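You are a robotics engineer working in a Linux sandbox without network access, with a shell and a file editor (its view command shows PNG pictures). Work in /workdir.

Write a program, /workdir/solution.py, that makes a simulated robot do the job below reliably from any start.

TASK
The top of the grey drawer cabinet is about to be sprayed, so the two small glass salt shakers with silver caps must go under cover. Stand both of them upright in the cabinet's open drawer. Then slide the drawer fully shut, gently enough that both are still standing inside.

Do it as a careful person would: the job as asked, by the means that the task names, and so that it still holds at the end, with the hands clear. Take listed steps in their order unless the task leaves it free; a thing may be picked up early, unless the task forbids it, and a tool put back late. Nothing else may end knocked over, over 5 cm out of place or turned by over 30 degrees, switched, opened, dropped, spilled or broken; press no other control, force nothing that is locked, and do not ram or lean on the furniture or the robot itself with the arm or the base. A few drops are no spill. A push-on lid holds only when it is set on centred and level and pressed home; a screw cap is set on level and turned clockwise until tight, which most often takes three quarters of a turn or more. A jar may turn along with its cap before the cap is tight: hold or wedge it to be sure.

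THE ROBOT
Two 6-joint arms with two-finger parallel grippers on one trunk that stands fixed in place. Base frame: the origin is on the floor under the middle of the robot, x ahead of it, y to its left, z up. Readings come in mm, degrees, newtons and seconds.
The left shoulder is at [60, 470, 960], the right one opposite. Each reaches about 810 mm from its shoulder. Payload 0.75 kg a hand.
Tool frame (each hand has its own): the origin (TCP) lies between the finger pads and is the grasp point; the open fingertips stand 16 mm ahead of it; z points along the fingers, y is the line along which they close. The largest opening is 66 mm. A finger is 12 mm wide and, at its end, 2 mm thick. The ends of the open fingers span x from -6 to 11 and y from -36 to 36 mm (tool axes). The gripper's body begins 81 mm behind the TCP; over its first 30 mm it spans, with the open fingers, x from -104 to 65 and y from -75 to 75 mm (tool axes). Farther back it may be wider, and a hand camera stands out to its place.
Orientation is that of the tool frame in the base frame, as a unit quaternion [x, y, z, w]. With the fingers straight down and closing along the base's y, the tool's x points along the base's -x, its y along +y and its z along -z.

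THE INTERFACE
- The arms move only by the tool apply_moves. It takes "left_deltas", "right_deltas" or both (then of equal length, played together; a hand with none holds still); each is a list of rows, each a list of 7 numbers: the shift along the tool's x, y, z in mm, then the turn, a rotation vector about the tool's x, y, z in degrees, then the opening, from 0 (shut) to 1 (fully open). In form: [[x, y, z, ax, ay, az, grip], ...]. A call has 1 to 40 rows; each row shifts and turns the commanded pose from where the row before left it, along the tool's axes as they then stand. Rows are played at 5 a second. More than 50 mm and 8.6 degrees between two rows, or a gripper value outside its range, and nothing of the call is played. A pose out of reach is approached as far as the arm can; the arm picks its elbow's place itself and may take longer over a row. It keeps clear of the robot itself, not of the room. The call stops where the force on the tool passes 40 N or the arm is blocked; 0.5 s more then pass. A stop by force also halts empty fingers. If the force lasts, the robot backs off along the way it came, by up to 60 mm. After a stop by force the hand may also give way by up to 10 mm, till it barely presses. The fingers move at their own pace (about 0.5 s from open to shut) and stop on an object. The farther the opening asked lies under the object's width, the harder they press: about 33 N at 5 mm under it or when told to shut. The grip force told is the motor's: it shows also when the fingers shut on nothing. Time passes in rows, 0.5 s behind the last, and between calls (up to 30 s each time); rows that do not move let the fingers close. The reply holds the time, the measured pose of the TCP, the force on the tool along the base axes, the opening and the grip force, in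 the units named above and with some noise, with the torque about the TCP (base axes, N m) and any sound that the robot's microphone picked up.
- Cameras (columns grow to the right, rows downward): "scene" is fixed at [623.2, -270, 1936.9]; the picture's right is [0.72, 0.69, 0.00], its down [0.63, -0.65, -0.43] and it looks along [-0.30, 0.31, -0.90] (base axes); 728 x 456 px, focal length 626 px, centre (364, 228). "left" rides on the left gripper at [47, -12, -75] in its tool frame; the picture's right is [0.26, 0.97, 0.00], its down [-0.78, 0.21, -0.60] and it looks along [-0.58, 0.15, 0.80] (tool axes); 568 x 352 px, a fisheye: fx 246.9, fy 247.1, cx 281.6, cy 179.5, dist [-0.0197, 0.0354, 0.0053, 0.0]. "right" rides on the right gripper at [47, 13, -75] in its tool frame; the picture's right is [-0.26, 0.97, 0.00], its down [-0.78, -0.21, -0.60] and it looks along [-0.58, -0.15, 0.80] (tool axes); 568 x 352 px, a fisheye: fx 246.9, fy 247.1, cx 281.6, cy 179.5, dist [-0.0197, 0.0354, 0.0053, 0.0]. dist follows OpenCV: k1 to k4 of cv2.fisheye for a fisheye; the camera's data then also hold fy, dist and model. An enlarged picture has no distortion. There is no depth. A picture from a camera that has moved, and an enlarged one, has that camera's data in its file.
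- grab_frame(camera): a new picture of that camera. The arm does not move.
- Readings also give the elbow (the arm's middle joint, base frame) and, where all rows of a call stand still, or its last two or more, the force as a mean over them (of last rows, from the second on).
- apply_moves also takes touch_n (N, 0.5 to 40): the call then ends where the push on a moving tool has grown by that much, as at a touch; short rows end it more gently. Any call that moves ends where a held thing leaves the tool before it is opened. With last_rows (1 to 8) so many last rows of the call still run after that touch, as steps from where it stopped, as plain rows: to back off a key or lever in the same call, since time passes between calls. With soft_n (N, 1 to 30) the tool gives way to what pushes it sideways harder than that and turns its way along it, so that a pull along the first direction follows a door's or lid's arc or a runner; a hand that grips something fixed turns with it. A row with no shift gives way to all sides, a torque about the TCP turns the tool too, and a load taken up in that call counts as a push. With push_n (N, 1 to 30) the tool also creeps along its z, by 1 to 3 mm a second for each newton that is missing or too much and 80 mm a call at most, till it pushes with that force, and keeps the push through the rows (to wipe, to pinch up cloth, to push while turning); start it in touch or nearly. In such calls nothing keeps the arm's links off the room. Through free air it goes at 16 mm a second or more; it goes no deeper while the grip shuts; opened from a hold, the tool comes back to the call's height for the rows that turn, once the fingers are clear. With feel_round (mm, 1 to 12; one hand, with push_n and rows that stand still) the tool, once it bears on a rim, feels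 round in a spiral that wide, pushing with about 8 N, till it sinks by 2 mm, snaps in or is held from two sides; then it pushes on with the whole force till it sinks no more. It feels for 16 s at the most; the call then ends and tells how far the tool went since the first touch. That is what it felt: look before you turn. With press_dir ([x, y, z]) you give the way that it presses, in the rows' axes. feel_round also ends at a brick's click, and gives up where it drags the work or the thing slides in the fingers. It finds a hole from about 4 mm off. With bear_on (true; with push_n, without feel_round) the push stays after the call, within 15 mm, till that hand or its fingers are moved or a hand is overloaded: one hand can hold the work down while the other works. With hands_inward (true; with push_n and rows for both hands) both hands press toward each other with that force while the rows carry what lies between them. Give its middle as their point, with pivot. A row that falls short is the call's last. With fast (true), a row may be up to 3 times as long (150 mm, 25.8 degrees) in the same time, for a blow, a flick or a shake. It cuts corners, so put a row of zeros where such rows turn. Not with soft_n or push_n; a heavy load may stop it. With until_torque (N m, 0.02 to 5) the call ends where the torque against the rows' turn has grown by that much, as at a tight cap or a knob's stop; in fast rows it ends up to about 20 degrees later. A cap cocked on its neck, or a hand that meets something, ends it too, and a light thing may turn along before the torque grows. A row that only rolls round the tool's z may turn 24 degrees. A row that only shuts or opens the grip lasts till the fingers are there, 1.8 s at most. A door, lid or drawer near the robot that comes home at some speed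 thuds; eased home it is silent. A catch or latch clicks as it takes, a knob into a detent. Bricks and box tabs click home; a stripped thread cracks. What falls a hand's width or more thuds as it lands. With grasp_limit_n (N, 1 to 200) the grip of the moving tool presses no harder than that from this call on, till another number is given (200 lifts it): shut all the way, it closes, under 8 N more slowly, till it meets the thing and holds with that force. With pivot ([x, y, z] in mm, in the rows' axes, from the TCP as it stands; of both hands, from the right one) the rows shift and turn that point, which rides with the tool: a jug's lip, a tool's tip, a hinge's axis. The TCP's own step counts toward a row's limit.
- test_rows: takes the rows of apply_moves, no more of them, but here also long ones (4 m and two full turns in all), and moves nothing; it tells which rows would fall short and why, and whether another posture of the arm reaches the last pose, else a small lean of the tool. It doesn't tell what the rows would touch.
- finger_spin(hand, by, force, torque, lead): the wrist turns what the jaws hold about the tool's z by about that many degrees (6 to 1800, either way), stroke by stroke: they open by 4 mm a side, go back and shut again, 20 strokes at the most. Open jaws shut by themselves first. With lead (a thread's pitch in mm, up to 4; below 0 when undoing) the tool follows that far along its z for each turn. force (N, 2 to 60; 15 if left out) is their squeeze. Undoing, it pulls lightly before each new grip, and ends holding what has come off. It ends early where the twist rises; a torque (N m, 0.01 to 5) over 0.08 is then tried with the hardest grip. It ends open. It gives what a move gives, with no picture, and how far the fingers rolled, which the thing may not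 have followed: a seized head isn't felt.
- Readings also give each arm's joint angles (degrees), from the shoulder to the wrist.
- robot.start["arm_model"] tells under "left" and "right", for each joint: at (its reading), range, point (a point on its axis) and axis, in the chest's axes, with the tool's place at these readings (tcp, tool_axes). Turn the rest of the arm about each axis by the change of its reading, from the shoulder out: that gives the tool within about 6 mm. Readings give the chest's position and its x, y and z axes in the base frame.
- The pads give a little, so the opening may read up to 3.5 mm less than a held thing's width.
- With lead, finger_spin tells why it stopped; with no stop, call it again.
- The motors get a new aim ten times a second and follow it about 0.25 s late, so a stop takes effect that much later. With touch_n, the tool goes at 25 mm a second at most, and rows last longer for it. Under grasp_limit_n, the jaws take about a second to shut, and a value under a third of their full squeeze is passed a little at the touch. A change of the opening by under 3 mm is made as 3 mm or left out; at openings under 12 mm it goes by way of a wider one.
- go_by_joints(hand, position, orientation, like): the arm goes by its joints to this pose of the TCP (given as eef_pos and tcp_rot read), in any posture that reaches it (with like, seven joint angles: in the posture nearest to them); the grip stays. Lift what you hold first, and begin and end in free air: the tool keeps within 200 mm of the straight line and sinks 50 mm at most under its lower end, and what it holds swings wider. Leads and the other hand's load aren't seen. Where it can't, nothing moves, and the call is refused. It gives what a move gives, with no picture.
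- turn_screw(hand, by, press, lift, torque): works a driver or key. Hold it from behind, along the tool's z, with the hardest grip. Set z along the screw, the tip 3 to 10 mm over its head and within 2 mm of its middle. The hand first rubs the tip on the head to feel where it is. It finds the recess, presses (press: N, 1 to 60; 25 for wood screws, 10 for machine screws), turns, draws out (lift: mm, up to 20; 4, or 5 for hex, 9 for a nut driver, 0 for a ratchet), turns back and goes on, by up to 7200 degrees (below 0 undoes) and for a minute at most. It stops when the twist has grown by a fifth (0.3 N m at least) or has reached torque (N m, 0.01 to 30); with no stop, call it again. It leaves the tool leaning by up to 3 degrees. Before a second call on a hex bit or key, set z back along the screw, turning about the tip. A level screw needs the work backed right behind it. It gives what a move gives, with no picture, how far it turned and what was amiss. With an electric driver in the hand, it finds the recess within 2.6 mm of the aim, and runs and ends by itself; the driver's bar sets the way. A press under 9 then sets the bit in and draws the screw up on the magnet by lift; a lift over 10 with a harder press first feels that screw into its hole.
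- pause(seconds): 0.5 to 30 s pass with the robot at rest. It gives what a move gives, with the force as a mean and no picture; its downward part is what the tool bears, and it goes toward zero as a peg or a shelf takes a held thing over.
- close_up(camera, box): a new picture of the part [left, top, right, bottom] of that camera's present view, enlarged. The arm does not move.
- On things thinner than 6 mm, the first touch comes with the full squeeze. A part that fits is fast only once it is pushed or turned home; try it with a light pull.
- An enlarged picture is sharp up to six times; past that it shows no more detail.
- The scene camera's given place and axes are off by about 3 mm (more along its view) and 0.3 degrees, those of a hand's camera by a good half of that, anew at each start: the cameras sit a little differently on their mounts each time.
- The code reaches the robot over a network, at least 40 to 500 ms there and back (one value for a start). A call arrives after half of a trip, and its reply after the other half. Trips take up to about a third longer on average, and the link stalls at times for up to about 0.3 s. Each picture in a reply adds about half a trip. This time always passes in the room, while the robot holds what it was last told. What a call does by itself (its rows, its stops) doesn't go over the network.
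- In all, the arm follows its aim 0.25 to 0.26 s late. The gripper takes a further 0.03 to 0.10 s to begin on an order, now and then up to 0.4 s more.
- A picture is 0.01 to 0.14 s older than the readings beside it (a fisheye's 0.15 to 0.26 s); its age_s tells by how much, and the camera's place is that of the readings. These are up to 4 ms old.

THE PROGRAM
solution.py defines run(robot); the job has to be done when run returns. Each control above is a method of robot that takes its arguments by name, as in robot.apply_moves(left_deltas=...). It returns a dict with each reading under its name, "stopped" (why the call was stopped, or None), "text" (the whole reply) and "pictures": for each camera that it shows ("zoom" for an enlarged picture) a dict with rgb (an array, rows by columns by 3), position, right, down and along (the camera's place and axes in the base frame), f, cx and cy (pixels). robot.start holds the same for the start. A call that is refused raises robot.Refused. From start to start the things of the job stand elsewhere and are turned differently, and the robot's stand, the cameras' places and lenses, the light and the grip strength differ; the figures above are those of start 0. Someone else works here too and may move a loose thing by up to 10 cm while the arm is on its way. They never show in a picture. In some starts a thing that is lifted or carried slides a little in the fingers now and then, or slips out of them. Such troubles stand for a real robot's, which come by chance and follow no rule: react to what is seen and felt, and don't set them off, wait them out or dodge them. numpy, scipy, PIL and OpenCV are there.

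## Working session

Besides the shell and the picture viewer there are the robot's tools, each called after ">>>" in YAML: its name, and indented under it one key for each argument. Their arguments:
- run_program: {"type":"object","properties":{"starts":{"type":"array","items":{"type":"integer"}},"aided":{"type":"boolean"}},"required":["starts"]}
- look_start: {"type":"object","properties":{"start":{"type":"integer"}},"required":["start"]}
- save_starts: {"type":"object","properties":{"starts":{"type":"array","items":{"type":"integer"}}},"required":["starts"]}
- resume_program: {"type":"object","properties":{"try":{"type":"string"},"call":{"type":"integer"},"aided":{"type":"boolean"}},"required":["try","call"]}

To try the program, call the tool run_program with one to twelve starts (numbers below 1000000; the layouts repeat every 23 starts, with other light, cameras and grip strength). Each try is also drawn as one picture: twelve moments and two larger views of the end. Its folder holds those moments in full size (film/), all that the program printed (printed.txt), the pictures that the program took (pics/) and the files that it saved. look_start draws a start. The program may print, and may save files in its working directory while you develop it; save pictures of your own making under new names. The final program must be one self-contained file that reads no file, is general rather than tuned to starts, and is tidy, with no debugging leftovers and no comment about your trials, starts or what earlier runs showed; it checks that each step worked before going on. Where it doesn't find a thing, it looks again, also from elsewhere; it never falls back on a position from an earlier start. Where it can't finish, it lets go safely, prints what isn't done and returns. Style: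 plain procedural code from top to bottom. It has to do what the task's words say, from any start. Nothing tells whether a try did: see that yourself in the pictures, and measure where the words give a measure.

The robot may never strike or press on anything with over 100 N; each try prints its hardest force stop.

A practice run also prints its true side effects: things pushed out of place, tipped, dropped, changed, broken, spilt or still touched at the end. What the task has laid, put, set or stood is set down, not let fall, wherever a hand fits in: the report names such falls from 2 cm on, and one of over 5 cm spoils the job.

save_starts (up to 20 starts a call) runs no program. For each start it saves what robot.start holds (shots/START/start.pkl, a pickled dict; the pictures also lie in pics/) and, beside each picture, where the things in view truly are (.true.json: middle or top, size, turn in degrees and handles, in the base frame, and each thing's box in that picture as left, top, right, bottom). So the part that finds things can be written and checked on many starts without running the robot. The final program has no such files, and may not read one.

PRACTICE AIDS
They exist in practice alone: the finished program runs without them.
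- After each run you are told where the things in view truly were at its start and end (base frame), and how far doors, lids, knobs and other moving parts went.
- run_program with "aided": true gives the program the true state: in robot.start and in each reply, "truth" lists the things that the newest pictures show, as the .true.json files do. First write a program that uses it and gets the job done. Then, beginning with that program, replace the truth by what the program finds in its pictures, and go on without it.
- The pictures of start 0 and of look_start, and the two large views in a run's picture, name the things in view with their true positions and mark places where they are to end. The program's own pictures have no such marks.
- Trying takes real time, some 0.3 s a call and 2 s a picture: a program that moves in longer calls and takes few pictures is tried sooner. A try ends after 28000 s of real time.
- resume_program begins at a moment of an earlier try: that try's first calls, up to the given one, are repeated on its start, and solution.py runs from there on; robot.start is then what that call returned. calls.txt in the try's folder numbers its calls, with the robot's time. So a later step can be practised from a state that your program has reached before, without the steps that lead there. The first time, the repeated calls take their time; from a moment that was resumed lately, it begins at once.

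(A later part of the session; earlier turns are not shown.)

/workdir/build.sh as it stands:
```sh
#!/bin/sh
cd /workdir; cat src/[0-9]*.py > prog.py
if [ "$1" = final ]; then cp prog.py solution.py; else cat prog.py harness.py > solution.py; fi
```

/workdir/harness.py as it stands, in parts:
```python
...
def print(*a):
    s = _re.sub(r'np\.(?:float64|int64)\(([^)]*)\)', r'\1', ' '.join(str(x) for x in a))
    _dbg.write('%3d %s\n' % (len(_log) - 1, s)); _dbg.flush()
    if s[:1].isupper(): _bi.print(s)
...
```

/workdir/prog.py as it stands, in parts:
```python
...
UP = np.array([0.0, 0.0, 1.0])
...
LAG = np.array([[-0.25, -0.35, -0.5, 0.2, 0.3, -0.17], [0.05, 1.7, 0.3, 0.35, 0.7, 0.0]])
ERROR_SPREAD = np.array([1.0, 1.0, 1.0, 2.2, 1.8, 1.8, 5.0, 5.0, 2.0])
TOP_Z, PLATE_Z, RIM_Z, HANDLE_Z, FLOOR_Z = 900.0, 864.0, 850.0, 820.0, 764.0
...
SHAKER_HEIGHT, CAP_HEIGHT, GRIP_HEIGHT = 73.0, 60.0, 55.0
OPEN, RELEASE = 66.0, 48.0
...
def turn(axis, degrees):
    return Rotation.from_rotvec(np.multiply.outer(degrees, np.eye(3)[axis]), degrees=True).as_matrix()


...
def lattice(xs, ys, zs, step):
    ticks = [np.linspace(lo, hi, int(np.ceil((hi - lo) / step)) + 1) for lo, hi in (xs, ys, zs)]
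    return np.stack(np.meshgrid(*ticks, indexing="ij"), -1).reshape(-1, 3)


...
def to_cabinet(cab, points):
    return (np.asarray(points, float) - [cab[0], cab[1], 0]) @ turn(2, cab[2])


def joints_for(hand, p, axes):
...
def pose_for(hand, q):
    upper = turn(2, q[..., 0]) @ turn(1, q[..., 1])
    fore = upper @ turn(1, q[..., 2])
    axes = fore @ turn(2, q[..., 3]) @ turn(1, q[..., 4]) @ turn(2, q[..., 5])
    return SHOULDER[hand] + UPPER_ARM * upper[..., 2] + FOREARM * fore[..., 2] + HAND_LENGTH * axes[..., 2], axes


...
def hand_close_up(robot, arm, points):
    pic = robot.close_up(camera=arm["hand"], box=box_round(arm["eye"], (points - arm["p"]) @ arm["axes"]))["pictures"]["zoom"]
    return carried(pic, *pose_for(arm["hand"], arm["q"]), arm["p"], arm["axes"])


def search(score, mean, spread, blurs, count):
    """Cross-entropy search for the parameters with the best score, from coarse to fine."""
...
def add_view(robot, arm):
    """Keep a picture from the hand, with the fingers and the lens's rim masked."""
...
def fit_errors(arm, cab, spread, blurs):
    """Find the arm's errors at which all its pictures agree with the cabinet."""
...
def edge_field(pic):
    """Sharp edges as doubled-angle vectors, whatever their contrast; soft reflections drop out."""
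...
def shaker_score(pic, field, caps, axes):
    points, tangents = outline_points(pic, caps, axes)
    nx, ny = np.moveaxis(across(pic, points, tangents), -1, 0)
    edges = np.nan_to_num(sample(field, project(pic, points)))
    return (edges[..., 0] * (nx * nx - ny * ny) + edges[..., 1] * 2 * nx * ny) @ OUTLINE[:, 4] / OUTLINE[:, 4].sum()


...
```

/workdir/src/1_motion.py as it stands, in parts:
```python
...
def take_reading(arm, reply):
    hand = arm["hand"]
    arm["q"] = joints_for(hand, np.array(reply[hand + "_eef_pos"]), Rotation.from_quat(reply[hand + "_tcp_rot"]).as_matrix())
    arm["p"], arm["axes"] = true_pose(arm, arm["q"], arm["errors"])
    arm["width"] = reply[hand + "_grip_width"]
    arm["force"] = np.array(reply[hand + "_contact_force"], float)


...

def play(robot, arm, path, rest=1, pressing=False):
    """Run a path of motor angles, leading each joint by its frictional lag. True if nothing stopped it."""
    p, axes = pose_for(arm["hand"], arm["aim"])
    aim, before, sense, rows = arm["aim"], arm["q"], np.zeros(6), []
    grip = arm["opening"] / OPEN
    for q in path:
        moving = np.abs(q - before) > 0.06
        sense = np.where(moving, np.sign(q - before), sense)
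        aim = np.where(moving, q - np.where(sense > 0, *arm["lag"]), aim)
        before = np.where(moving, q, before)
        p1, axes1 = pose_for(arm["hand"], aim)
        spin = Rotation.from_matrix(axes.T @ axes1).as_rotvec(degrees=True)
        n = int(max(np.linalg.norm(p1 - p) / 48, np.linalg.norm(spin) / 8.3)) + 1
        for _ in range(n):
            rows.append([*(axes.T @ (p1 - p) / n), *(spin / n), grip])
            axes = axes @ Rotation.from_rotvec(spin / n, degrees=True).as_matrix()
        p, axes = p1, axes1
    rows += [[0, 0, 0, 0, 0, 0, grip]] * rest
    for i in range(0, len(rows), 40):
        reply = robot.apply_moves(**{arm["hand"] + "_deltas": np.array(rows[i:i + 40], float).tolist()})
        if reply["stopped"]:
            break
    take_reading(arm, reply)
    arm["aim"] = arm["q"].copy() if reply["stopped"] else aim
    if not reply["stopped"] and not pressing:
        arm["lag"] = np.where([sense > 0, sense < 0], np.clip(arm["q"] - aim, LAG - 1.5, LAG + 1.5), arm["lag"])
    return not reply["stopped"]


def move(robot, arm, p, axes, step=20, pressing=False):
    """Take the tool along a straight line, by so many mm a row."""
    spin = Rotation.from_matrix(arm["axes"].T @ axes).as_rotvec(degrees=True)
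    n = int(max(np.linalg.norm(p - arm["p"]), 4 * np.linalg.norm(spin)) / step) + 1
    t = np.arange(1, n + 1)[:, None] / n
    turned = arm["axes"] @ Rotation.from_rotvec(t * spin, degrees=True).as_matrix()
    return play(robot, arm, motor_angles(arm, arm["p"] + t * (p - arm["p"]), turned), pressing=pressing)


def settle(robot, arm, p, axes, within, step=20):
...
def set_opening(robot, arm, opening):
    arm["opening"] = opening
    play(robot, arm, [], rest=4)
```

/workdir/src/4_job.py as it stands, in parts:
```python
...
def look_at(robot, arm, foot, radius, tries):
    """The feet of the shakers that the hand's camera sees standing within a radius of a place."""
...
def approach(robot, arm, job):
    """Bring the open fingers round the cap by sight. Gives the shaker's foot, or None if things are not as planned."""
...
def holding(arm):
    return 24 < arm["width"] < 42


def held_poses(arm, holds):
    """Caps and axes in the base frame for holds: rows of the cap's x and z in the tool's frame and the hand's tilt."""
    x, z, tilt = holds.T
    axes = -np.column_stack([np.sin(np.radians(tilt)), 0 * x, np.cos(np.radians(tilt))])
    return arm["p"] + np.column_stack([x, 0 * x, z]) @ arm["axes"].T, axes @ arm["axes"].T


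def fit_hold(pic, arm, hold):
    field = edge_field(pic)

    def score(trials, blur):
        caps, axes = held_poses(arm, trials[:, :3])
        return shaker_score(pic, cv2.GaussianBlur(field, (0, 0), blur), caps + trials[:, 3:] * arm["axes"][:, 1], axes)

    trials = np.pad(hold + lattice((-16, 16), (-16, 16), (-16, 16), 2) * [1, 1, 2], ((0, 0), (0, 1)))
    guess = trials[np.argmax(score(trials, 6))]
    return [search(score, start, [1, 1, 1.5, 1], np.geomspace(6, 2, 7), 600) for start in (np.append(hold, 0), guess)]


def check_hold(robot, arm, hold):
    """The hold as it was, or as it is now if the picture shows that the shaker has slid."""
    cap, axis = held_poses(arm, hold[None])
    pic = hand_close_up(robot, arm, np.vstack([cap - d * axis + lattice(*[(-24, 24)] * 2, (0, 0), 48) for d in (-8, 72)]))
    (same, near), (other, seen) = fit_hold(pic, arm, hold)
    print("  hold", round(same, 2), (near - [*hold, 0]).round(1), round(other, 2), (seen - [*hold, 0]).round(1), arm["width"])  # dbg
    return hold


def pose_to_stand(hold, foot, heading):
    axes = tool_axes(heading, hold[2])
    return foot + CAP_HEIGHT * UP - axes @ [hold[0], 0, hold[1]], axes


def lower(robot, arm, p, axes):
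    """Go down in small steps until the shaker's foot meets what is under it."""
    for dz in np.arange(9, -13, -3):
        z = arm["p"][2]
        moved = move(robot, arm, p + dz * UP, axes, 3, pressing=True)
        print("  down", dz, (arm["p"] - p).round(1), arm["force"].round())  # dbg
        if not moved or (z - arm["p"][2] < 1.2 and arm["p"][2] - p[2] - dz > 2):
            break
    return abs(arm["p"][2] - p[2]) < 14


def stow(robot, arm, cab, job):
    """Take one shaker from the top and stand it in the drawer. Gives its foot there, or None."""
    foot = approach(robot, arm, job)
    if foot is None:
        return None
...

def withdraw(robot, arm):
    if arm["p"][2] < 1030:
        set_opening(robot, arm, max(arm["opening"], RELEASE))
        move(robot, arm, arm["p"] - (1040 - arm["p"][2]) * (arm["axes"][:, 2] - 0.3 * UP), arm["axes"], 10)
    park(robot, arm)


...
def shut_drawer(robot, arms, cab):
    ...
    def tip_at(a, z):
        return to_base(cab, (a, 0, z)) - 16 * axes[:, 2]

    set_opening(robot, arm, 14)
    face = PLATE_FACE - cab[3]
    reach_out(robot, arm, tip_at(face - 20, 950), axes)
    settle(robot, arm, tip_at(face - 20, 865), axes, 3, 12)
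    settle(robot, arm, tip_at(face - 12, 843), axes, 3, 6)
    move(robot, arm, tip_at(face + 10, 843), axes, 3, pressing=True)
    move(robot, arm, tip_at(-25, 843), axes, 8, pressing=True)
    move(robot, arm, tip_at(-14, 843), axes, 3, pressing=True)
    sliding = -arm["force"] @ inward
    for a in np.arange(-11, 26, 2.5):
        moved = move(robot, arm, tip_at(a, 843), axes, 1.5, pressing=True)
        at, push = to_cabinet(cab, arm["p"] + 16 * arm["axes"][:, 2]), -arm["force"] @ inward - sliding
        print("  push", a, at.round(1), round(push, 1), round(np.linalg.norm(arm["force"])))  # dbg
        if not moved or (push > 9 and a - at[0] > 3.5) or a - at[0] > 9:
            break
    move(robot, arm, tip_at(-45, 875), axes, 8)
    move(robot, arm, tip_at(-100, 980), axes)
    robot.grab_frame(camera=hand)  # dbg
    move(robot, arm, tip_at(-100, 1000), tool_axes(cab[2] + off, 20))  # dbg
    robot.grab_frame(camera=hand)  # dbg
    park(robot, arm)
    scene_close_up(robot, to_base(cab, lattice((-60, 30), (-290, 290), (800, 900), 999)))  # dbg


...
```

```bash
cd /workdir; python3 - <<'EOF'
import re
s=open('src/1_motion.py').read()
old=s[s.index('def play('):s.index('def move(')]
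new='''def send(robot, arm, rows, aim):
    """Play rows that end at the aim, with the opening as it is. True if nothing stopped them."""
    rows = [[*map(float, row), arm["opening"] / OPEN] for row in rows]
    for i in range(0, len(rows), 40):
        reply = robot.apply_moves(**{arm["hand"] + "_deltas": rows[i:i + 40]})
        if reply["stopped"]:
            break
    take_reading(arm, reply)
    arm["aim"] = arm["q"].copy() if reply["stopped"] else aim
    return not reply["stopped"]


def play(robot, arm, path):
    """Run a path of motor angles, leading each joint by its frictional lag, which is learnt on the way."""
    p, axes = pose_for(arm["hand"], arm["aim"])
    aim, before, sense, rows = arm["aim"], arm["q"], np.zeros(6), []
    for q in path:
        moving = np.abs(q - before) > 0.06
        sense = np.where(moving, np.sign(q - before), sense)
        aim = np.where(moving, q - np.where(sense > 0, *arm["lag"]), aim)
        before = np.where(moving, q, before)
        p1, axes1 = pose_for(arm["hand"], aim)
        spin = Rotation.from_matrix(axes.T @ axes1).as_rotvec(degrees=True)
        n = int(max(np.linalg.norm(p1 - p) / 48, np.linalg.norm(spin) / 8.3)) + 1
        for _ in range(n):
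            rows.append([*(axes.T @ (p1 - p) / n), *(spin / n)])
            axes = axes @ Rotation.from_rotvec(spin / n, degrees=True).as_matrix()
        p, axes = p1, axes1
    if not send(robot, arm, [*rows, np.zeros(6)], aim):
        return False
    arm["lag"] = np.where([sense > 0, sense < 0], np.clip(arm["q"] - aim, LAG - 1.5, LAG + 1.5), arm["lag"])
    return True


def creep(robot, arm, shift, step):
    """Shift the aim evenly, by so many mm a row and whatever the tool meets."""
    p, axes = pose_for(arm["hand"], arm["aim"])
    n = int(np.ceil(np.linalg.norm(shift) / step))
    return send(robot, arm, [[*(shift @ axes / n), 0, 0, 0]] * n, joints_for(arm["hand"], p + shift, axes))


'''
s=s.replace(old,new)
s=s.replace('def move(robot, arm, p, axes, step=20, pressing=False):','def move(robot, arm, p, axes, step=20):')
s=s.replace(', turned), pressing=pressing)',', turned))')
s=s.replace('    play(robot, arm, [], rest=4)','    send(robot, arm, np.zeros((4, 6)), arm["aim"])')
open('src/1_motion.py','w').write(s)

s=open('src/4_job.py').read()
old=s[s.index('def fit_hold('):s.index('def pose_to_stand(')]
new='''def check_hold(robot, arm, hold):
    """The hold as it was, or as it is now if a picture shows that the shaker has slid; None if the shaker is gone."""
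    def score(trials, blur):
        caps, axes = held_poses(arm, trials[:, :3])
        fit = shaker_score(pic, cv2.GaussianBlur(field, (0, 0), blur), caps + trials[:, 3:] * arm["axes"][:, 1], axes)
        return fit - 0.003 * np.abs(trials[:, 2] - hold[2])

    def refine(start):
        return search(score, start, [1, 1, 1.5, 1], np.geomspace(6, 2, 7), 600)

    if hold is None or not holding(arm):
        print("  EMPTY", arm["width"])  # dbg
        return None
    cap, axis = held_poses(arm, hold[None])
    pic = hand_close_up(robot, arm, np.vstack([cap - d * axis + lattice(*[(-24, 24)] * 2, (0, 0), 48) for d in (-8, 72)]))
    field, s, c = edge_field(pic), np.sin(np.radians(hold[2])), np.cos(np.radians(hold[2]))
    trials = np.append(hold, 0) + lattice((-10, 10), (-8, 32), (-24, 24), 2) @ [[c, -s, 0, 0], [s, c, 0, 0], [0, 0, 1, 0]]
    scores, fits = score(trials, 6), []
    for _ in range(3):
        start = trials[np.argmax(scores)]
        fits.append(refine(start))
        scores[np.linalg.norm((trials - start)[:, :2], axis=1) < 5] = -1
    (same, _), (best, seen) = refine(np.append(hold, 0)), max(fits, key=lambda fit: fit[0])
    print("  hold", round(same, 2), round(best, 2), (seen - [*hold, 0]).round(1), arm["width"])  # dbg
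    if best > max(same + 0.08, 0.2): print("slid", (seen - [*hold, 0]).round(1), arm["p"][2].round())  # dbg
    return seen[:3] if best > max(same + 0.08, 0.2) else hold


'''
s=s.replace(old,new)
old=s[s.index('def lower('):s.index('def withdraw(')]
new='''def lower(robot, arm, p):
    """Go down in small steps until the shaker's foot meets what is under it, expected with the tool at p."""
    lag = 0
    while arm["p"][2] - lag > p[2] - 16:
        z = arm["p"][2]
        moved = creep(robot, arm, -2.5 * UP, 1.3)
        lag = max(0, lag + 2.5 - (z - arm["p"][2])) if z - arm["p"][2] < 1.5 else 0
        print("  down", (arm["p"] - p).round(1), round(lag, 1), arm["force"].round())  # dbg
        if not moved or lag > 3.5:
            break
    return abs(arm["p"][2] - p[2]) < 14


def stow(robot, arm, cab, job):
    """Take one shaker from the top and stand it in the drawer. Gives its foot there, or None."""
    foot = approach(robot, arm, job)
    if foot is None:
        return None
    x, _, z = (foot + CAP_HEIGHT * UP - arm["p"]) @ arm["axes"]
    hold = np.array([x, z, np.degrees(np.arctan2(-arm["axes"][2, 0], -arm["axes"][2, 2]))])
    set_opening(robot, arm, 0)
    print("  width", arm["width"])  # dbg
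    if not holding(arm):
        return None
    heading = job["heading"]
    start, axes = arm["p"], arm["axes"]
    path = foot + np.linspace(0, 1, 30)[:, None] * (job["goal"] - foot)
    lift = 100 if any(np.linalg.norm((path - o)[:, :2], axis=1).min() < 130 for o in job["others"] if o[2] > RIM_Z) else 45
    move(robot, arm, start + 25 * UP, axes, 8)
    hold = check_hold(robot, arm, hold)
    if hold is None:
        return None
    move(robot, arm, start + lift * UP - 0.3 * lift * turn(2, heading)[:, 0], axes, 12)
    hold = check_hold(robot, arm, hold)
    if hold is None:
        return None
    move(robot, arm, *pose_to_stand(hold, job["goal"] + (TOP_Z + lift - FLOOR_Z) * UP, job["goal_heading"]), 16)
    for height in (150, 105, 40, 14):
        hold = check_hold(robot, arm, hold)
        if hold is None:
            return None
        p, axes = pose_to_stand(hold, job["goal"], job["goal_heading"])
        if not settle(robot, arm, p + height * UP, axes, 3, 10):
            print("  not settled", (arm["p"] - p).round(1))  # dbg
        if height > 100:
            add_view(robot, arm)
            before = arm["p"]
            score = fit_errors(arm, cab, ERROR_SPREAD / 5, (2, 1.5, 1.2, 1))
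            print("  refit", round(score, 2), (arm["p"] - before).round(1))  # dbg
    move(robot, arm, p + 9 * UP, axes, 3)
    lower(robot, arm, p)
    foot = held_poses(arm, hold[None])[0][0] - CAP_HEIGHT * UP
    set_opening(robot, arm, RELEASE)
    look_at(robot, arm, foot, 15, 2)
    move(robot, arm, arm["p"] + 40 * UP, arm["axes"], 6)
    look_at(robot, arm, foot, 15, 2)
    move(robot, arm, arm["p"] + 130 * UP, arm["axes"], 20)
    print("  stood at", to_cabinet(cab, foot).round(1), foot.round(1))  # dbg
    return foot


'''
s=s.replace(old,new)
old=s[s.index('    move(robot, arm, tip_at(face + 10, 843)'):s.index('    move(robot, arm, tip_at(-45, 875)')]
new='''    move(robot, arm, tip_at(face + 10, 843), axes, 3)
    move(robot, arm, tip_at(-40, 843), axes, 8)
    move(robot, arm, tip_at(-22, 843), axes, 4)
    creep(robot, arm, 14 * inward, 1)
    lag = 0
    for _ in range(14):
        before = arm["p"]
        moved = creep(robot, arm, 2.5 * inward, 0.5)
        gain = (arm["p"] - before) @ inward
        lag = lag + 2.5 - gain if gain < 1 else 0
        print("  push", to_cabinet(cab, arm["p"] + 16 * arm["axes"][:, 2]).round(1), round(lag, 1), round(-arm["force"] @ inward, 1), round(np.linalg.norm(arm["force"])))  # dbg
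        if not moved or lag > 5.5:
            break
'''
s=s.replace(old,new)
open('src/4_job.py','w').write(s)
EOF
./build.sh; python3 -c "import prog"
```

```text
(no output)
```

>>> run_program:
  starts: [10,11,12,14,16,17,18,19,20,22]
  aided: true

```text
start 10: the program ran to its end; ended at 334 s after 193 calls; force stops 1, the hardest at 40 N; side effects: none; picture: runs/012_start10/film.png
truly, at the start (base frame, mm): salt shaker middle [526.0, 25.0, 936.0], turned 63.0 degrees; tart tins drawer inside top [433.0, 200.0, 764.0], turned -90.0 degrees; salt shaker middle [661.0, 218.0, 936.0], turned 112.0 degrees; tart tins drawer middle [378.0, 200.0, 796.0], slid to 200.0 (shut 0.0, open 228.0); tart tin middle [620.0, 397.0, 910.0], turned -91.0 degrees; nozzles drawer middle [578.0, 419.0, 796.0], slid to 0.0 (shut 0.0, open 228.0)
truly, at the end (base frame, mm): tart tins drawer middle [578.0, 200.0, 796.0], slid to -0.0 (shut 0.0, open 228.0); tart tin middle [620.0, 397.0, 910.0], turned -91.0 degrees
truly, parts that move: tart tins drawer slides from 0 (shut) to 228 (open) mm: 200 at the start, -0 to 200 on the way, -0 at the end; nozzles drawer slides from 0 (shut) to 228 (open) mm: 0 at the start, 0 to 0 on the way, 0 at the end; pourers drawer slides from 0 (shut) to 228 (open) mm: 0 at the start, 0 to 0 on the way, 0 at the end; dariole molds drawer slides from 0 (shut) to 228 (open) mm: 0 at the start, 0 to 0 on the way, 0 at the end; napkin rings drawer slides from 0 (shut) to 228 (open) mm: 0 at the start, 0 to 0 on the way, 0 at the end; descaler spray trigger turns from 0 (shut) to 24 (open) degrees: -0 at the start, -0 to -0 on the way, -0 at the end; egg cups drawer slides from 0 (shut) to 228 (open) mm: 0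 at the start, 0 to 0 on the way, 0 at the end; measuring cups drawer slides from 0 (shut) to 228 (open) mm: 0 at the start, 0 to 0 on the way, 0 at the end
STOP 75 stow/move/play/send stopped in row 4 (left hand): the force on the tool passed its limit at 40 N (the readings are from after the stop); the commanded pose is now the measured one

start 11: the program ran to its end; ended at 270 s after 149 calls; force stops 0; side effects: none; picture: runs/012_start11/film.png
truly, at the start (base frame, mm): salt shaker middle [492.0, -1.0, 936.0], turned -29.0 degrees; tart tins drawer inside top [433.0, 100.0, 764.0], turned -90.0 degrees; salt shaker middle [577.0, 79.0, 936.0], turned 118.0 degrees; tart tins drawer middle [378.0, 100.0, 796.0], slid to 200.0 (shut 0.0, open 228.0); tart tin middle [619.0, 297.0, 910.0], turned -91.0 degrees; nozzles drawer middle [578.0, 319.0, 796.0], slid to 0.0 (shut 0.0, open 228.0); sponge middle [640.0, -80.0, 916.0]
truly, at the end (base frame, mm): tart tins drawer middle [578.0, 100.0, 796.0], slid to -0.0 (shut 0.0, open 228.0)
truly, parts that move: tart tins drawer slides from 0 (shut) to 228 (open) mm: 200 at the start, -0 to 200 on the way, -0 at the end; nozzles drawer slides from 0 (shut) to 228 (open) mm: 0 at the start, 0 to 0 on the way, 0 at the end; pourers drawer slides from 0 (shut) to 228 (open) mm: 0 at the start, 0 to 0 on the way, 0 at the end; napkin rings drawer slides from 0 (shut) to 228 (open) mm: 0 at the start, 0 to 0 on the way, 0 at the end; dariole molds drawer slides from 0 (shut) to 228 (open) mm: 0 at the start, 0 to 0 on the way, 0 at the end; egg cups drawer slides from 0 (shut) to 228 (open) mm: 0 at the start, 0 to 0 on the way, 0 at the end; measuring cups drawer slides from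 0 (shut) to 228 (open) mm: 0 at the start, 0 to 0 on the way, 0 at the end; descaler spray trigger turns from 0 (shut) to 24 (open) degrees: -0 at the start, -0 to -0 on the way, -0 at the end

start 12: the program ran to its end; ended at 262 s after 137 calls; force stops 0; side effects: none; picture: runs/012_start12/film.png
truly, at the start (base frame, mm): salt shaker middle [533.0, -397.0, 936.0], turned 118.0 degrees; tart tins drawer inside top [412.0, -200.0, 764.0], turned -135.0 degrees; salt shaker middle [453.0, -259.0, 936.0], turned -61.0 degrees; tart tins drawer middle [374.0, -161.0, 796.0], slid to 200.0 (shut 0.0, open 228.0); sponge middle [431.0, -474.0, 916.0]; descaler spray trigger middle [404.0, -643.0, 1102.0], turned to -0.0 degrees (shut 0.0, open 24.0); descaler spray bottle middle [432.0, -615.0, 1028.0], turned 45.0 degrees; dariole molds drawer middle [360.0, -458.0, 796.0], slid to 0.0 (shut 0.0, open 228.0); egg cups drawer middle [360.0, -458.0, 675.0], slid to 0.0 (shut 0.0, open 228.0)
truly, at the end (base frame, mm): tart tins drawer middle [515.0, -303.0, 796.0], slid to -0.0 (shut 0.0, open 228.0); descaler spray trigger middle [404.0, -643.0, 1102.0], turned to -0.0 degrees (shut 0.0, open 24.0); descaler spray bottle middle [432.0, -615.0, 1028.0], turned 45.0 degrees; sponge middle [431.0, -474.0, 916.0]; dariole molds drawer middle [360.0, -458.0, 796.0], slid to 0.0 (shut 0.0, open 228.0)
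truly, parts that move: tart tins drawer slides from 0 (shut) to 228 (open) mm: 200 at the start, -0 to 200 on the way, -0 at the end; descaler spray trigger turns from 0 (shut) to 24 (open) degrees: -0 at the start, -0 to -0 on the way, -0 at the end; dariole molds drawer slides from 0 (shut) to 228 (open) mm: 0 at the start, 0 to 0 on the way, 0 at the end; egg cups drawer slides from 0 (shut) to 228 (open) mm: 0 at the start, 0 to 0 on the way, 0 at the end; napkin rings drawer slides from 0 (shut) to 228 (open) mm: 0 at the start, 0 to 0 on the way, 0 at the end; nozzles drawer slides from 0 (shut) to 228 (open) mm: 0 at the start, 0 to 0 on the way, 0 at the end; pourers drawer slides from 0 (shut) to 228 (open) mm: 0 at the start, 0 to 0 on the way, 0 at the end; measuring cups drawer slides from 0 (shut) to 228 (open) mm: 0 at the start, 0 to 0 on the way, 0 at the end

start 14: the program ran to its end; ended at 358 s after 182 calls; force stops 0; side effects: none; picture: runs/012_start14/film.png
truly, at the start (base frame, mm): salt shaker middle [554.0, -125.0, 936.0], turned -94.0 degrees; tart tins drawer inside top [433.0, 100.0, 764.0], turned -90.0 degrees; salt shaker middle [640.0, 143.0, 936.0], turned 12.0 degrees; tart tins drawer middle [378.0, 100.0, 796.0], slid to 200.0 (shut 0.0, open 228.0); tart tin middle [619.0, 297.0, 910.0], turned -91.0 degrees; nozzles drawer middle [578.0, 319.0, 796.0], slid to 0.0 (shut 0.0, open 228.0); sponge middle [640.0, -80.0, 916.0]; dariole mold middle [554.0, -77.0, 791.0], turned 26.0 degrees; pourers drawer middle [578.0, 319.0, 675.0], slid to 0.0 (shut 0.0, open 228.0)
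truly, at the end (base frame, mm): tart tins drawer middle [578.0, 100.0, 796.0], slid to -0.0 (shut 0.0, open 228.0)
truly, parts that move: tart tins drawer slides from 0 (shut) to 228 (open) mm: 200 at the start, -0 to 200 on the way, -0 at the end; nozzles drawer slides from 0 (shut) to 228 (open) mm: 0 at the start, 0 to 0 on the way, 0 at the end; pourers drawer slides from 0 (shut) to 228 (open) mm: 0 at the start, 0 to 0 on the way, 0 at the end; napkin rings drawer slides from 0 (shut) to 228 (open) mm: 0 at the start, 0 to 0 on the way, 0 at the end; dariole molds drawer slides from 0 (shut) to 228 (open) mm: 0 at the start, 0 to 0 on the way, 0 at the end; descaler spray trigger turns from 0 (shut) to 24 (open) degrees: -0 at the start, -0 to -0 on the way, -0 at the end; egg cups drawer slides from 0 (shut) to 228 (open) mm: 0 at the start, 0 to 0 on the way, 0 at the end; measuring cups drawer slides from 0 (shut) to 228 (open) mm: 0 at the start, 0 to 0 on the way, 0 at the end

start 16: the program ran to its end; ended at 237 s after 137 calls; force stops 1, the hardest at 40 N; side effects: none; picture: runs/012_start16/film.png
truly, at the start (base frame, mm): salt shaker middle [554.0, 16.0, 936.0], turned -157.0 degrees; tart tins drawer inside top [482.0, 200.0, 764.0], turned -90.0 degrees; salt shaker middle [540.0, 146.0, 936.0], turned -39.0 degrees; tart tins drawer middle [428.0, 200.0, 796.0], slid to 200.0 (shut 0.0, open 228.0); tart tin middle [669.0, 397.0, 910.0], turned -91.0 degrees; nozzles drawer middle [628.0, 419.0, 796.0], slid to 0.0 (shut 0.0, open 228.0); sponge middle [690.0, 20.0, 916.0]
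truly, at the end (base frame, mm): tart tins drawer middle [628.0, 200.0, 796.0], slid to -0.0 (shut 0.0, open 228.0)
truly, parts that move: tart tins drawer slides from 0 (shut) to 228 (open) mm: 200 at the start, -0 to 200 on the way, -0 at the end; nozzles drawer slides from 0 (shut) to 228 (open) mm: 0 at the start, 0 to 0 on the way, 0 at the end; pourers drawer slides from 0 (shut) to 228 (open) mm: 0 at the start, 0 to 0 on the way, 0 at the end; napkin rings drawer slides from 0 (shut) to 228 (open) mm: 0 at the start, 0 to 0 on the way, 0 at the end; dariole molds drawer slides from 0 (shut) to 228 (open) mm: 0 at the start, 0 to 0 on the way, 0 at the end; egg cups drawer slides from 0 (shut) to 228 (open) mm: 0 at the start, 0 to 0 on the way, 0 at the end; descaler spray trigger turns from 0 (shut) to 24 (open) degrees: -0 at the start, -0 to -0 on the way, -0 at the end; card stands drawer slides from 0 (shut) to 228 (open) mm: 0 at the start, 0 to 0 on the way, 0 at the end
STOP 130 shut_drawer/creep/send stopped in row 6 (left hand): the force on the tool passed its limit at 40 N (the readings are from after the stop); the commanded pose is now the measured one

start 17: the program ran to its end; ended at 323 s after 168 calls; force stops 0; side effects: none; picture: runs/012_start17/film.png
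truly, at the start (base frame, mm): salt shaker middle [479.0, -346.0, 936.0], turned -21.0 degrees; tart tins drawer inside top [412.0, -200.0, 764.0], turned -135.0 degrees; salt shaker middle [619.0, -318.0, 936.0], turned 38.0 degrees; tart tins drawer middle [374.0, -161.0, 796.0], slid to 200.0 (shut 0.0, open 228.0); descaler spray trigger middle [404.0, -643.0, 1102.0], turned to -0.0 degrees (shut 0.0, open 24.0); descaler spray bottle middle [432.0, -615.0, 1028.0], turned 45.0 degrees; sponge middle [431.0, -474.0, 916.0]; dariole molds drawer middle [360.0, -458.0, 796.0], slid to 0.0 (shut 0.0, open 228.0)
truly, at the end (base frame, mm): tart tins drawer middle [515.0, -303.0, 796.0], slid to -0.0 (shut 0.0, open 228.0); descaler spray trigger middle [404.0, -643.0, 1102.0], turned to -0.0 degrees (shut 0.0, open 24.0); descaler spray bottle middle [432.0, -615.0, 1028.0], turned 45.0 degrees; sponge middle [431.0, -474.0, 916.0]; dariole molds drawer middle [360.0, -458.0, 796.0], slid to 0.0 (shut 0.0, open 228.0)
truly, parts that move: tart tins drawer slides from 0 (shut) to 228 (open) mm: 200 at the start, -0 to 200 on the way, -0 at the end; descaler spray trigger turns from 0 (shut) to 24 (open) degrees: -0 at the start, -0 to -0 on the way, -0 at the end; dariole molds drawer slides from 0 (shut) to 228 (open) mm: 0 at the start, 0 to 0 on the way, 0 at the end; napkin rings drawer slides from 0 (shut) to 228 (open) mm: 0 at the start, 0 to 0 on the way, 0 at the end; egg cups drawer slides from 0 (shut) to 228 (open) mm: 0 at the start, 0 to 0 on the way, 0 at the end; nozzles drawer slides from 0 (shut) to 228 (open) mm: 0 at the start, 0 to 0 on the way, 0 at the end; pourers drawer slides from 0 (shut) to 228 (open) mm: 0 at the start, 0 to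 0 on the way, 0 at the end; measuring cups drawer slides from 0 (shut) to 228 (open) mm: 0 at the start, 0 to 0 on the way, 0 at the end
STOP 32 stow/move/play/send stopped in row 6 (right hand): the held thing left the tool; the commanded pose is now the measured one

start 18: the program ran to its end; ended at 230 s after 136 calls; force stops 0; side effects: none; picture: runs/012_start18/film.png
truly, at the start (base frame, mm): salt shaker middle [469.0, -245.0, 936.0], turned -99.0 degrees; tart tins drawer inside top [412.0, -200.0, 764.0], turned -135.0 degrees; salt shaker middle [473.0, -374.0, 936.0], turned -6.0 degrees; tart tins drawer middle [374.0, -161.0, 796.0], slid to 200.0 (shut 0.0, open 228.0); sponge middle [431.0, -474.0, 916.0]; descaler spray bottle middle [432.0, -615.0, 1028.0], turned 45.0 degrees; dariole molds drawer middle [360.0, -458.0, 796.0], slid to 0.0 (shut 0.0, open 228.0); egg cups drawer middle [360.0, -458.0, 675.0], slid to 0.0 (shut 0.0, open 228.0); tart tin middle [683.0, -193.0, 910.0], turned -136.0 degrees
truly, at the end (base frame, mm): tart tins drawer middle [515.0, -303.0, 796.0], slid to -0.0 (shut 0.0, open 228.0); descaler spray bottle middle [432.0, -615.0, 1028.0], turned 45.0 degrees; sponge middle [431.0, -474.0, 916.0]; dariole molds drawer middle [360.0, -458.0, 796.0], slid to 0.0 (shut 0.0, open 228.0)
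truly, parts that move: tart tins drawer slides from 0 (shut) to 228 (open) mm: 200 at the start, -0 to 200 on the way, -0 at the end; dariole molds drawer slides from 0 (shut) to 228 (open) mm: 0 at the start, 0 to 0 on the way, 0 at the end; egg cups drawer slides from 0 (shut) to 228 (open) mm: 0 at the start, 0 to 0 on the way, 0 at the end; napkin rings drawer slides from 0 (shut) to 228 (open) mm: 0 at the start, 0 to 0 on the way, 0 at the end; nozzles drawer slides from 0 (shut) to 228 (open) mm: 0 at the start, 0 to 0 on the way, 0 at the end; pourers drawer slides from 0 (shut) to 228 (open) mm: 0 at the start, 0 to 0 on the way, 0 at the end; measuring cups drawer slides from 0 (shut) to 228 (open) mm: 0 at the start, 0 to 0 on the way, 0 at the end; creamers drawer slides from 0 (shut) to 228 (open) mm: 0 at the start, 0 to 0 on the way, 0 at the end

start 19: the program ran to its end; ended at 228 s after 133 calls; force stops 0; side effects: none; picture: runs/012_start19/film.png
truly, at the start (base frame, mm): salt shaker middle [510.0, 157.0, 936.0], turned 116.0 degrees; tart tins drawer inside top [432.0, 250.0, 764.0], turned -90.0 degrees; salt shaker middle [568.0, 231.0, 936.0], turned -72.0 degrees; tart tins drawer middle [378.0, 250.0, 796.0], slid to 200.0 (shut 0.0, open 228.0); tart tin middle [619.0, 447.0, 910.0], turned -91.0 degrees; nozzles drawer middle [578.0, 469.0, 796.0], slid to 0.0 (shut 0.0, open 228.0)
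truly, at the end (base frame, mm): tart tins drawer middle [578.0, 250.0, 796.0], slid to -0.0 (shut 0.0, open 228.0); tart tin middle [619.0, 447.0, 910.0], turned -91.0 degrees
truly, parts that move: tart tins drawer slides from 0 (shut) to 228 (open) mm: 200 at the start, -0 to 200 on the way, -0 at the end; nozzles drawer slides from 0 (shut) to 228 (open) mm: 0 at the start, 0 to 0 on the way, 0 at the end; pourers drawer slides from 0 (shut) to 228 (open) mm: 0 at the start, 0 to 0 on the way, 0 at the end; napkin rings drawer slides from 0 (shut) to 228 (open) mm: 0 at the start, 0 to 0 on the way, 0 at the end; dariole molds drawer slides from 0 (shut) to 228 (open) mm: 0 at the start, 0 to 0 on the way, 0 at the end; egg cups drawer slides from 0 (shut) to 228 (open) mm: 0 at the start, 0 to 0 on the way, 0 at the end; measuring cups drawer slides from 0 (shut) to 228 (open) mm: 0 at the start, 0 to 0 on the way, 0 at the end; creamers drawer slides from 0 (shut) to 228 (open) mm: 0 at the start, 0 to 0 on the way, 0 at the end
NOTE 123 heard: thud

start 20: the program ran to its end; ended at 300 s after 156 calls; force stops 0; side effects: none; picture: runs/012_start20/film.png
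truly, at the start (base frame, mm): salt shaker middle [499.0, -261.0, 936.0], turned 33.0 degrees; tart tins drawer inside top [412.0, -200.0, 764.0], turned -135.0 degrees; salt shaker middle [610.0, -235.0, 936.0], turned 104.0 degrees; tart tins drawer middle [374.0, -161.0, 796.0], slid to 200.0 (shut 0.0, open 228.0); sponge middle [431.0, -474.0, 916.0]; descaler spray bottle middle [432.0, -615.0, 1028.0], turned 45.0 degrees; dariole molds drawer middle [360.0, -458.0, 796.0], slid to 0.0 (shut 0.0, open 228.0); egg cups drawer middle [360.0, -458.0, 675.0], slid to 0.0 (shut 0.0, open 228.0)
truly, at the end (base frame, mm): tart tins drawer middle [515.0, -303.0, 796.0], slid to -0.0 (shut 0.0, open 228.0); descaler spray trigger middle [404.0, -643.0, 1102.0], turned to -0.0 degrees (shut 0.0, open 24.0); descaler spray bottle middle [432.0, -615.0, 1028.0], turned 45.0 degrees; sponge middle [431.0, -474.0, 916.0]; dariole molds drawer middle [360.0, -458.0, 796.0], slid to 0.0 (shut 0.0, open 228.0)
truly, parts that move: tart tins drawer slides from 0 (shut) to 228 (open) mm: 200 at the start, -0 to 200 on the way, -0 at the end; dariole molds drawer slides from 0 (shut) to 228 (open) mm: 0 at the start, 0 to 0 on the way, 0 at the end; egg cups drawer slides from 0 (shut) to 228 (open) mm: 0 at the start, 0 to 0 on the way, 0 at the end; napkin rings drawer slides from 0 (shut) to 228 (open) mm: 0 at the start, 0 to 0 on the way, 0 at the end; nozzles drawer slides from 0 (shut) to 228 (open) mm: 0 at the start, 0 to 0 on the way, 0 at the end; pourers drawer slides from 0 (shut) to 228 (open) mm: 0 at the start, 0 to 0 on the way, 0 at the end; measuring cups drawer slides from 0 (shut) to 228 (open) mm: 0 at the start, 0 to 0 on the way, 0 at the end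; creamers drawer slides from 0 (shut) to 228 (open) mm: 0 at the start, 0 to 0 on the way, 0 at the end

start 22: the program ran to its end; ended at 235 s after 137 calls; force stops 0; side effects: none; picture: runs/012_start22/film.png
truly, at the start (base frame, mm): salt shaker middle [512.0, -372.0, 936.0], turned 66.0 degrees; tart tins drawer inside top [412.0, -200.0, 764.0], turned -135.0 degrees; salt shaker middle [601.0, -344.0, 936.0], turned -119.0 degrees; tart tins drawer middle [374.0, -161.0, 796.0], slid to 200.0 (shut 0.0, open 228.0); descaler spray bottle middle [432.0, -615.0, 1028.0], turned 45.0 degrees; sponge middle [431.0, -474.0, 916.0]; dariole molds drawer middle [360.0, -458.0, 796.0], slid to 0.0 (shut 0.0, open 228.0)
truly, at the end (base frame, mm): tart tins drawer middle [515.0, -303.0, 796.0], slid to -0.0 (shut 0.0, open 228.0); descaler spray trigger middle [404.0, -643.0, 1102.0], turned to -0.0 degrees (shut 0.0, open 24.0); descaler spray bottle middle [432.0, -615.0, 1028.0], turned 45.0 degrees; sponge middle [431.0, -474.0, 916.0]; dariole molds drawer middle [360.0, -458.0, 796.0], slid to 0.0 (shut 0.0, open 228.0)
truly, parts that move: tart tins drawer slides from 0 (shut) to 228 (open) mm: 200 at the start, -0 to 200 on the way, -0 at the end; dariole molds drawer slides from 0 (shut) to 228 (open) mm: 0 at the start, 0 to 0 on the way, 0 at the end; napkin rings drawer slides from 0 (shut) to 228 (open) mm: 0 at the start, 0 to 0 on the way, 0 at the end; egg cups drawer slides from 0 (shut) to 228 (open) mm: 0 at the start, 0 to 0 on the way, 0 at the end; nozzles drawer slides from 0 (shut) to 228 (open) mm: 0 at the start, 0 to 0 on the way, 0 at the end; pourers drawer slides from 0 (shut) to 228 (open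) mm: 0 at the start, 0 to 0 on the way, 0 at the end; measuring cups drawer slides from 0 (shut) to 228 (open) mm: 0 at the start, 0 to 0 on the way, 0 at the end; card stands drawer slides from 0 (shut) to 228 (open) mm: 0 at the start, 0 to 0 on the way, 0 at the end
```

```bash
cd /workdir; python3 an.py 012 | cut -c1-190 | grep -v calibrated
```

```text
== 10
     7 job left 35 (22, 23) [187.  17.] [-61.  35.] 50
   22 MOVED to [200. -37.] in stow/approach/look_at/hand_close_up hand dist 73 [array([  53., -175.]), array([188.,  18.])]
    30 job left 40 (15, 23) [199. -38.] [-52.  35.] 40
    53 job left 40 (15, 23) [199. -38.] [-52.  35.] 40
    75 STOP 75 stow/move/play/send stopped in row 4 (left hand): the force on the tool passed its limit at 40 N (the readings are from after the stop); the commanded pose is now the measured
   89 held z 842 err [-7.  -1.4  1. ] tilt 2
   108 job left 30 (19, 14) [  53. -176.] [-90. -45.] -90
   149 slid [3.4 1.9 0.5 2. ] 857.0
   149 held z 840 err [-2.4  4.8  0. ] tilt 2
   end [(array([-92., -44., 800.]), 0), (array([-58.,  35., 800.]), 0)]
== 11
     7 job left 40 (18, 15) [103. -22.] [-42. -35.] -10
   21 MOVED to [127. -83.] in stow/approach/look_at/hand_close_up hand dist 67 [array([  19., -101.]), array([104., -21.])]
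    29 job left 50 (10, 20) [126. -83.] [-52.  35.] 30
   57 held z 840 err [-3.3 -2.7 -0.8] tilt 1
    76 job left 30 (12, 14) [  19. -102.] [-91. -45.] -90
   104 held z 841 err [-3.1  3.6  0.2] tilt 1
   end [(array([-92., -46., 800.]), 0), (array([-55.,  32., 800.]), 0)]
== 12
     7 job right 25 (20, 18) [185. -53.] [-62.  35.] 40
   44 held z 843 err [-8.8 -2.3  2.3] tilt 1
    65 job right 15 (22, 17) [ 30. -12.] [-91. -25.] -20
   93 held z 843 err [-6.1  2.8  2.3] tilt 1
   end [(array([-70.4,  38.2, 800. ]), 0), (array([-97.2, -21.2, 800. ]), 0)]
== 14
     7 job left 40 (16, 22) [165.  45.] [-52.  35.] 40
   42 held z 841 err [-6.1  0.5 -0.4] tilt 1
    61 job right 30 (22, 9) [  80. -222.] [-110.  -25.] 90
    82 job right 30 (22, 9) [  80. -222.] [-110.  -25.] 90
   100 job right 30 (22, 9) [  80. -222.] [-110.  -25.] 90
   135 held z 835 err [-1.   1.1 -3. ] tilt 0
   end [(array([-111.,  -24.,  800.]), 0), (array([-57.,  35., 800.]), 0)]
== 16
     7 job left 45 (16, 22) [  31. -185.] [-52.  35.] 30
   42 held z 841 err [-8.3 -4.3  0.7] tilt 0
    62 job left 20 (22, 22) [ 16. -55.] [-102.  -45.] -90
   91 held z 844 err [-1.8  3.4  2.8] tilt 1
   130 STOP 130 shut_drawer/creep/send stopped in row 6 (left hand): the force on the tool passed its limit at 40 N (the readings are from after the stop); the commanded pose is now the meas
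   end [(array([-60.,  31., 800.]), 0), (array([-99., -44., 800.]), 0)]
== 17
     7 job right 25 (22, 18) [190.  64.] [-62.  35.] 40
    18   stranger
    32 STOP 32 stow/move/play/send stopped in row 6 (right hand): the held thing left the tool; the commanded pose is now the measured one
    39 job right 25 (22, 18) [192.  71.] [-62.  35.] 40
    43   stranger
   71 held z 844 err [-4.5 -2.7  3.3] tilt 1
    92 job right 15 (22, 17) [111. -56.] [-92. -25.] -30
   122 held z 843 err [-4.1  4.8  3.7] tilt 1
   end [(array([-95.8, -18.4, 800. ]), 0), (array([-62.6,  33.2, 800. ]), 0)]
== 18
     7 job right 25 (20, 18) [32.  8.] [-62.  35.] 40
   43 held z 842 err [-5.1 -4.8  1.8] tilt 0
    64 job right 15 (22, 15) [126. -80.] [-91. -15.] 50
   92 held z 844 err [-2.1 -2.6  3.1] tilt 0
   end [(array([-66.1,  32.5, 800. ]), 0), (array([-93. , -15.6, 800. ]), 0)]
== 19
     7 job left 30 (20, 21) [ 95. -19.] [-52.  35.] 40
   48 held z 838 err [-2.6 -7.5 -3.9] tilt 1
    66 job left 15 (22, 21) [ 37. -92.] [-101.  -15.] 80
    70   stranger
   93 held z 836 err [-4.4 -4.  -5. ] tilt 4
   123 NOTE 123 heard: thud
   end [(array([-103.,  -18.,  800.]), 0), (array([-53.,  28., 800.]), 0)]
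== 20
     7 job right 25 (19, 19) [123. 115.] [-62.  35.] 40
   21 MOVED to [211.8  81.3] in stow/approach/look_at/hand_close_up hand dist 71 [array([64. , 18.4]), array([124.1, 115.3])]
    29 job right 25 (22, 19) [211.  82.] [-62.  35.] 40
   59 held z 842 err [-4.2 -4.1  1.2] tilt 0
    79 job right 15 (22, 18) [63. 18.] [-91. -25.] -30
   111 held z 844 err [-3.3 -0.6  3.8] tilt 0
   end [(array([-93.7, -24.7, 800. ]), 0), (array([-61.9,  35.4, 800. ]), 0)]
== 22
     7 job right 25 (20, 18) [153. -52.] [-62.  35.] 40
   43 held z 843 err [-5.8 -5.3  1.7] tilt 0
    63 job right 15 (22, 15) [196.  32.] [-101.  -15.] 60
   94 held z 842 err [-1.8 -3.1  1.2] tilt 0
   end [(array([-65.4,  30.4, 800. ]), 0), (array([-102.9,  -15.6,  800. ]), 0)]
```

```bash
cd /workdir; sed -n 1,200p runs/012_start10/dbg.txt | awk '$1>=30 && $1<=80' | cut -c1-170; echo; awk '$1>=61 && $1<=122' runs/012_start14/dbg.txt | grep -v scene| cut -c1-170; echo;  awk '$1>=26 && $1<=39' runs/012_start17/dbg.txt | cut -c1-170
```

```text
 30   scene [(0.18, [-160.0, -76.0]), (0.14, [-18.0, -76.0]), (0.13, [-50.0, -75.0])]
 30 job left 40 (15, 23) [199. -38.] [-52.  35.] 40
 34   hand 90 [(0.31, [4.4, 3.6, 2.2]), (0.23, [57.0, 24.1, -3.2]), (0.22, [50.4, -51.1, 1.3])]
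 35   hand 20 [(0.51, [6.9, 3.3, 0.1])]
 38   hand 90 [(0.42, [0.3, -0.2, -0.1]), (0.25, [106.0, -32.0, -14.7]), (0.23, [78.8, -30.9, -0.9])]
 39   hand 20 [(0.53, [-0.4, 0.1, 0.5])]
 41   hand 20 [(0.5, [3.2, -0.9, -2.1])]
 50   scene [(0.55, [53.0, -176.0]), (0.21, [162.0, -147.0]), (0.19, [132.0, -149.0])]
 51   scene [(0.45, [199.0, -38.0]), (0.17, [168.0, -45.0]), (0.13, [164.0, -116.0])]
 52   scene [(0.2, [115.0, 187.0])]
 53   scene [(0.18, [-160.0, -76.0]), (0.15, [-18.0, -76.0]), (0.12, [-161.0, 62.0])]
 53 job left 40 (15, 23) [199. -38.] [-52.  35.] 40
 57   hand 90 [(0.31, [4.6, 3.3, 1.4]), (0.23, [56.5, 25.3, -4.3]), (0.23, [12.0, -29.5, 12.1])]
 58   hand 20 [(0.45, [10.0, 2.1, -2.8])]
 61   hand 90 [(0.41, [-2.7, 0.9, 3.1]), (0.23, [-73.8, -36.0, 0.1]), (0.22, [79.8, -23.0, 0.5])]
 62   hand 20 [(0.51, [-3.7, 1.4, 3.7])]
 65   hand 20 [(0.5, [3.1, -1.1, -2.4])]
 71   hand 20 [(0.49, [-0.1, 0.3, 0.9])]
 71   at grasp [-3.   0.4 -3.5]
 72   width 31.6
 74   hold 0.26 0.26 [ 2.5 -1.8  2.4  2.6] 31.1
 75 STOP 75 stow/move/play/send stopped in row 4 (left hand): the force on the tool passed its limit at 40 N (the readings are from after the stop); the commanded pose is
 76   hold 0.27 0.27 [ 3.4 -2.3  1.6  2.7] 31.1
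 78   hold 0.24 0.24 [ 1.5 -0.   3.7  2.6] 31.0
 80   refit 0.23 [ 1.3 -2.  -0.2]

 61 job right 30 (22, 9) [  80. -222.] [-110.  -25.] 90
 65 calibrated right 2 0.21 [-2.1 -0.6  0.2  0.7  1.2  1.9  3.3 -1.9 -0.8]
 69   hand 90 [(0.3, [0.1, -14.2, 3.7]), (0.18, [52.2, -11.1, 1.0]), (0.13, [67.5, -61.3, -6.5])]
 70   hand 20 [(0.39, [-0.1, -14.2, 4.8])]
 72   hand 90 [(0.23, [-0.3, -0.3, -0.6]), (0.23, [113.0, 14.2, -5.2]), (0.18, [74.0, 5.2, -0.7])]
 73   hand 20 [(0.36, [2.2, 0.8, -3.1])]
 75   hand 20 [(0.26, [-0.2, 0.0, 0.8])]
 82 job right 30 (22, 9) [  80. -222.] [-110.  -25.] 90
 86   hand 90 [(0.32, [0.3, -14.3, 4.0]), (0.19, [47.4, -12.3, 4.7]), (0.13, [65.6, -60.1, -4.1])]
 87   hand 20 [(0.36, [0.2, -14.2, 4.6])]
 90   hand 90 [(0.22, [-1.4, -0.7, 0.5]), (0.21, [77.2, 6.5, 7.4]), (0.16, [45.0, -1.2, -1.4])]
 91   hand 20 [(0.35, [1.3, 0.6, -2.3])]
 93   hand 20 [(0.28, [0.9, 0.4, -0.1])]
100 job right 30 (22, 9) [  80. -222.] [-110.  -25.] 90
104   hand 90 [(0.33, [0.1, -14.4, 3.7]), (0.18, [45.3, -12.9, 6.1]), (0.15, [13.2, 27.2, -9.9])]
105   hand 20 [(0.37, [-0.4, -14.7, 5.2])]
107   hand 90 [(0.23, [-1.1, -0.3, -0.2]), (0.22, [76.3, 7.9, 6.5]), (0.16, [47.9, -0.2, -4.0])]
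108   hand 20 [(0.33, [2.5, 1.5, -3.4])]
111   hand 20 [(0.3, [-1.2, -0.4, 1.7])]
113   hand 20 [(0.28, [1.5, 0.1, -0.2])]
113   at grasp [-0.3 -0.7  1.3]
114   width 31.0
116   hold 0.25 0.25 [0.7 0.6 1.8 1.6] 31.0
118   hold 0.27 0.27 [ 1.1 -0.3  0.4  1.6] 31.0
120   hold 0.23 0.23 [0.5 1.4 0.  0.7] 31.0

 26   hand 20 [(0.47, [-1.0, 0.2, 0.8])]
 28   hand 20 [(0.34, [-0.2, 0.4, 0.7])]
 28   at grasp [-0.5  0.1 -0.8]
 29   width 31.0
 31   hold 0.23 0.23 [ 0.6  0.5  2.5 -0.5] 31.0
 32 STOP 32 stow/move/play/send stopped in row 6 (right hand): the held thing left the tool; the commanded pose is now the measured one
 32   EMPTY 0.0
 36   scene [(0.19, [149.0, -199.0]), (0.17, [143.0, -135.0]), (0.17, [213.0, -292.0])]
 37   scene [(0.67, [111.0, -56.0]), (0.63, [192.0, 71.0])]
 38   scene [(0.24, [133.0, 211.0])]
 39   scene [(0.19, [-21.0, 75.0]), (0.16, [-22.0, -56.0]), (0.14, [-22.0, 5.0])]
 39 job right 25 (22, 18) [192.  71.] [-62.  35.] 40
```

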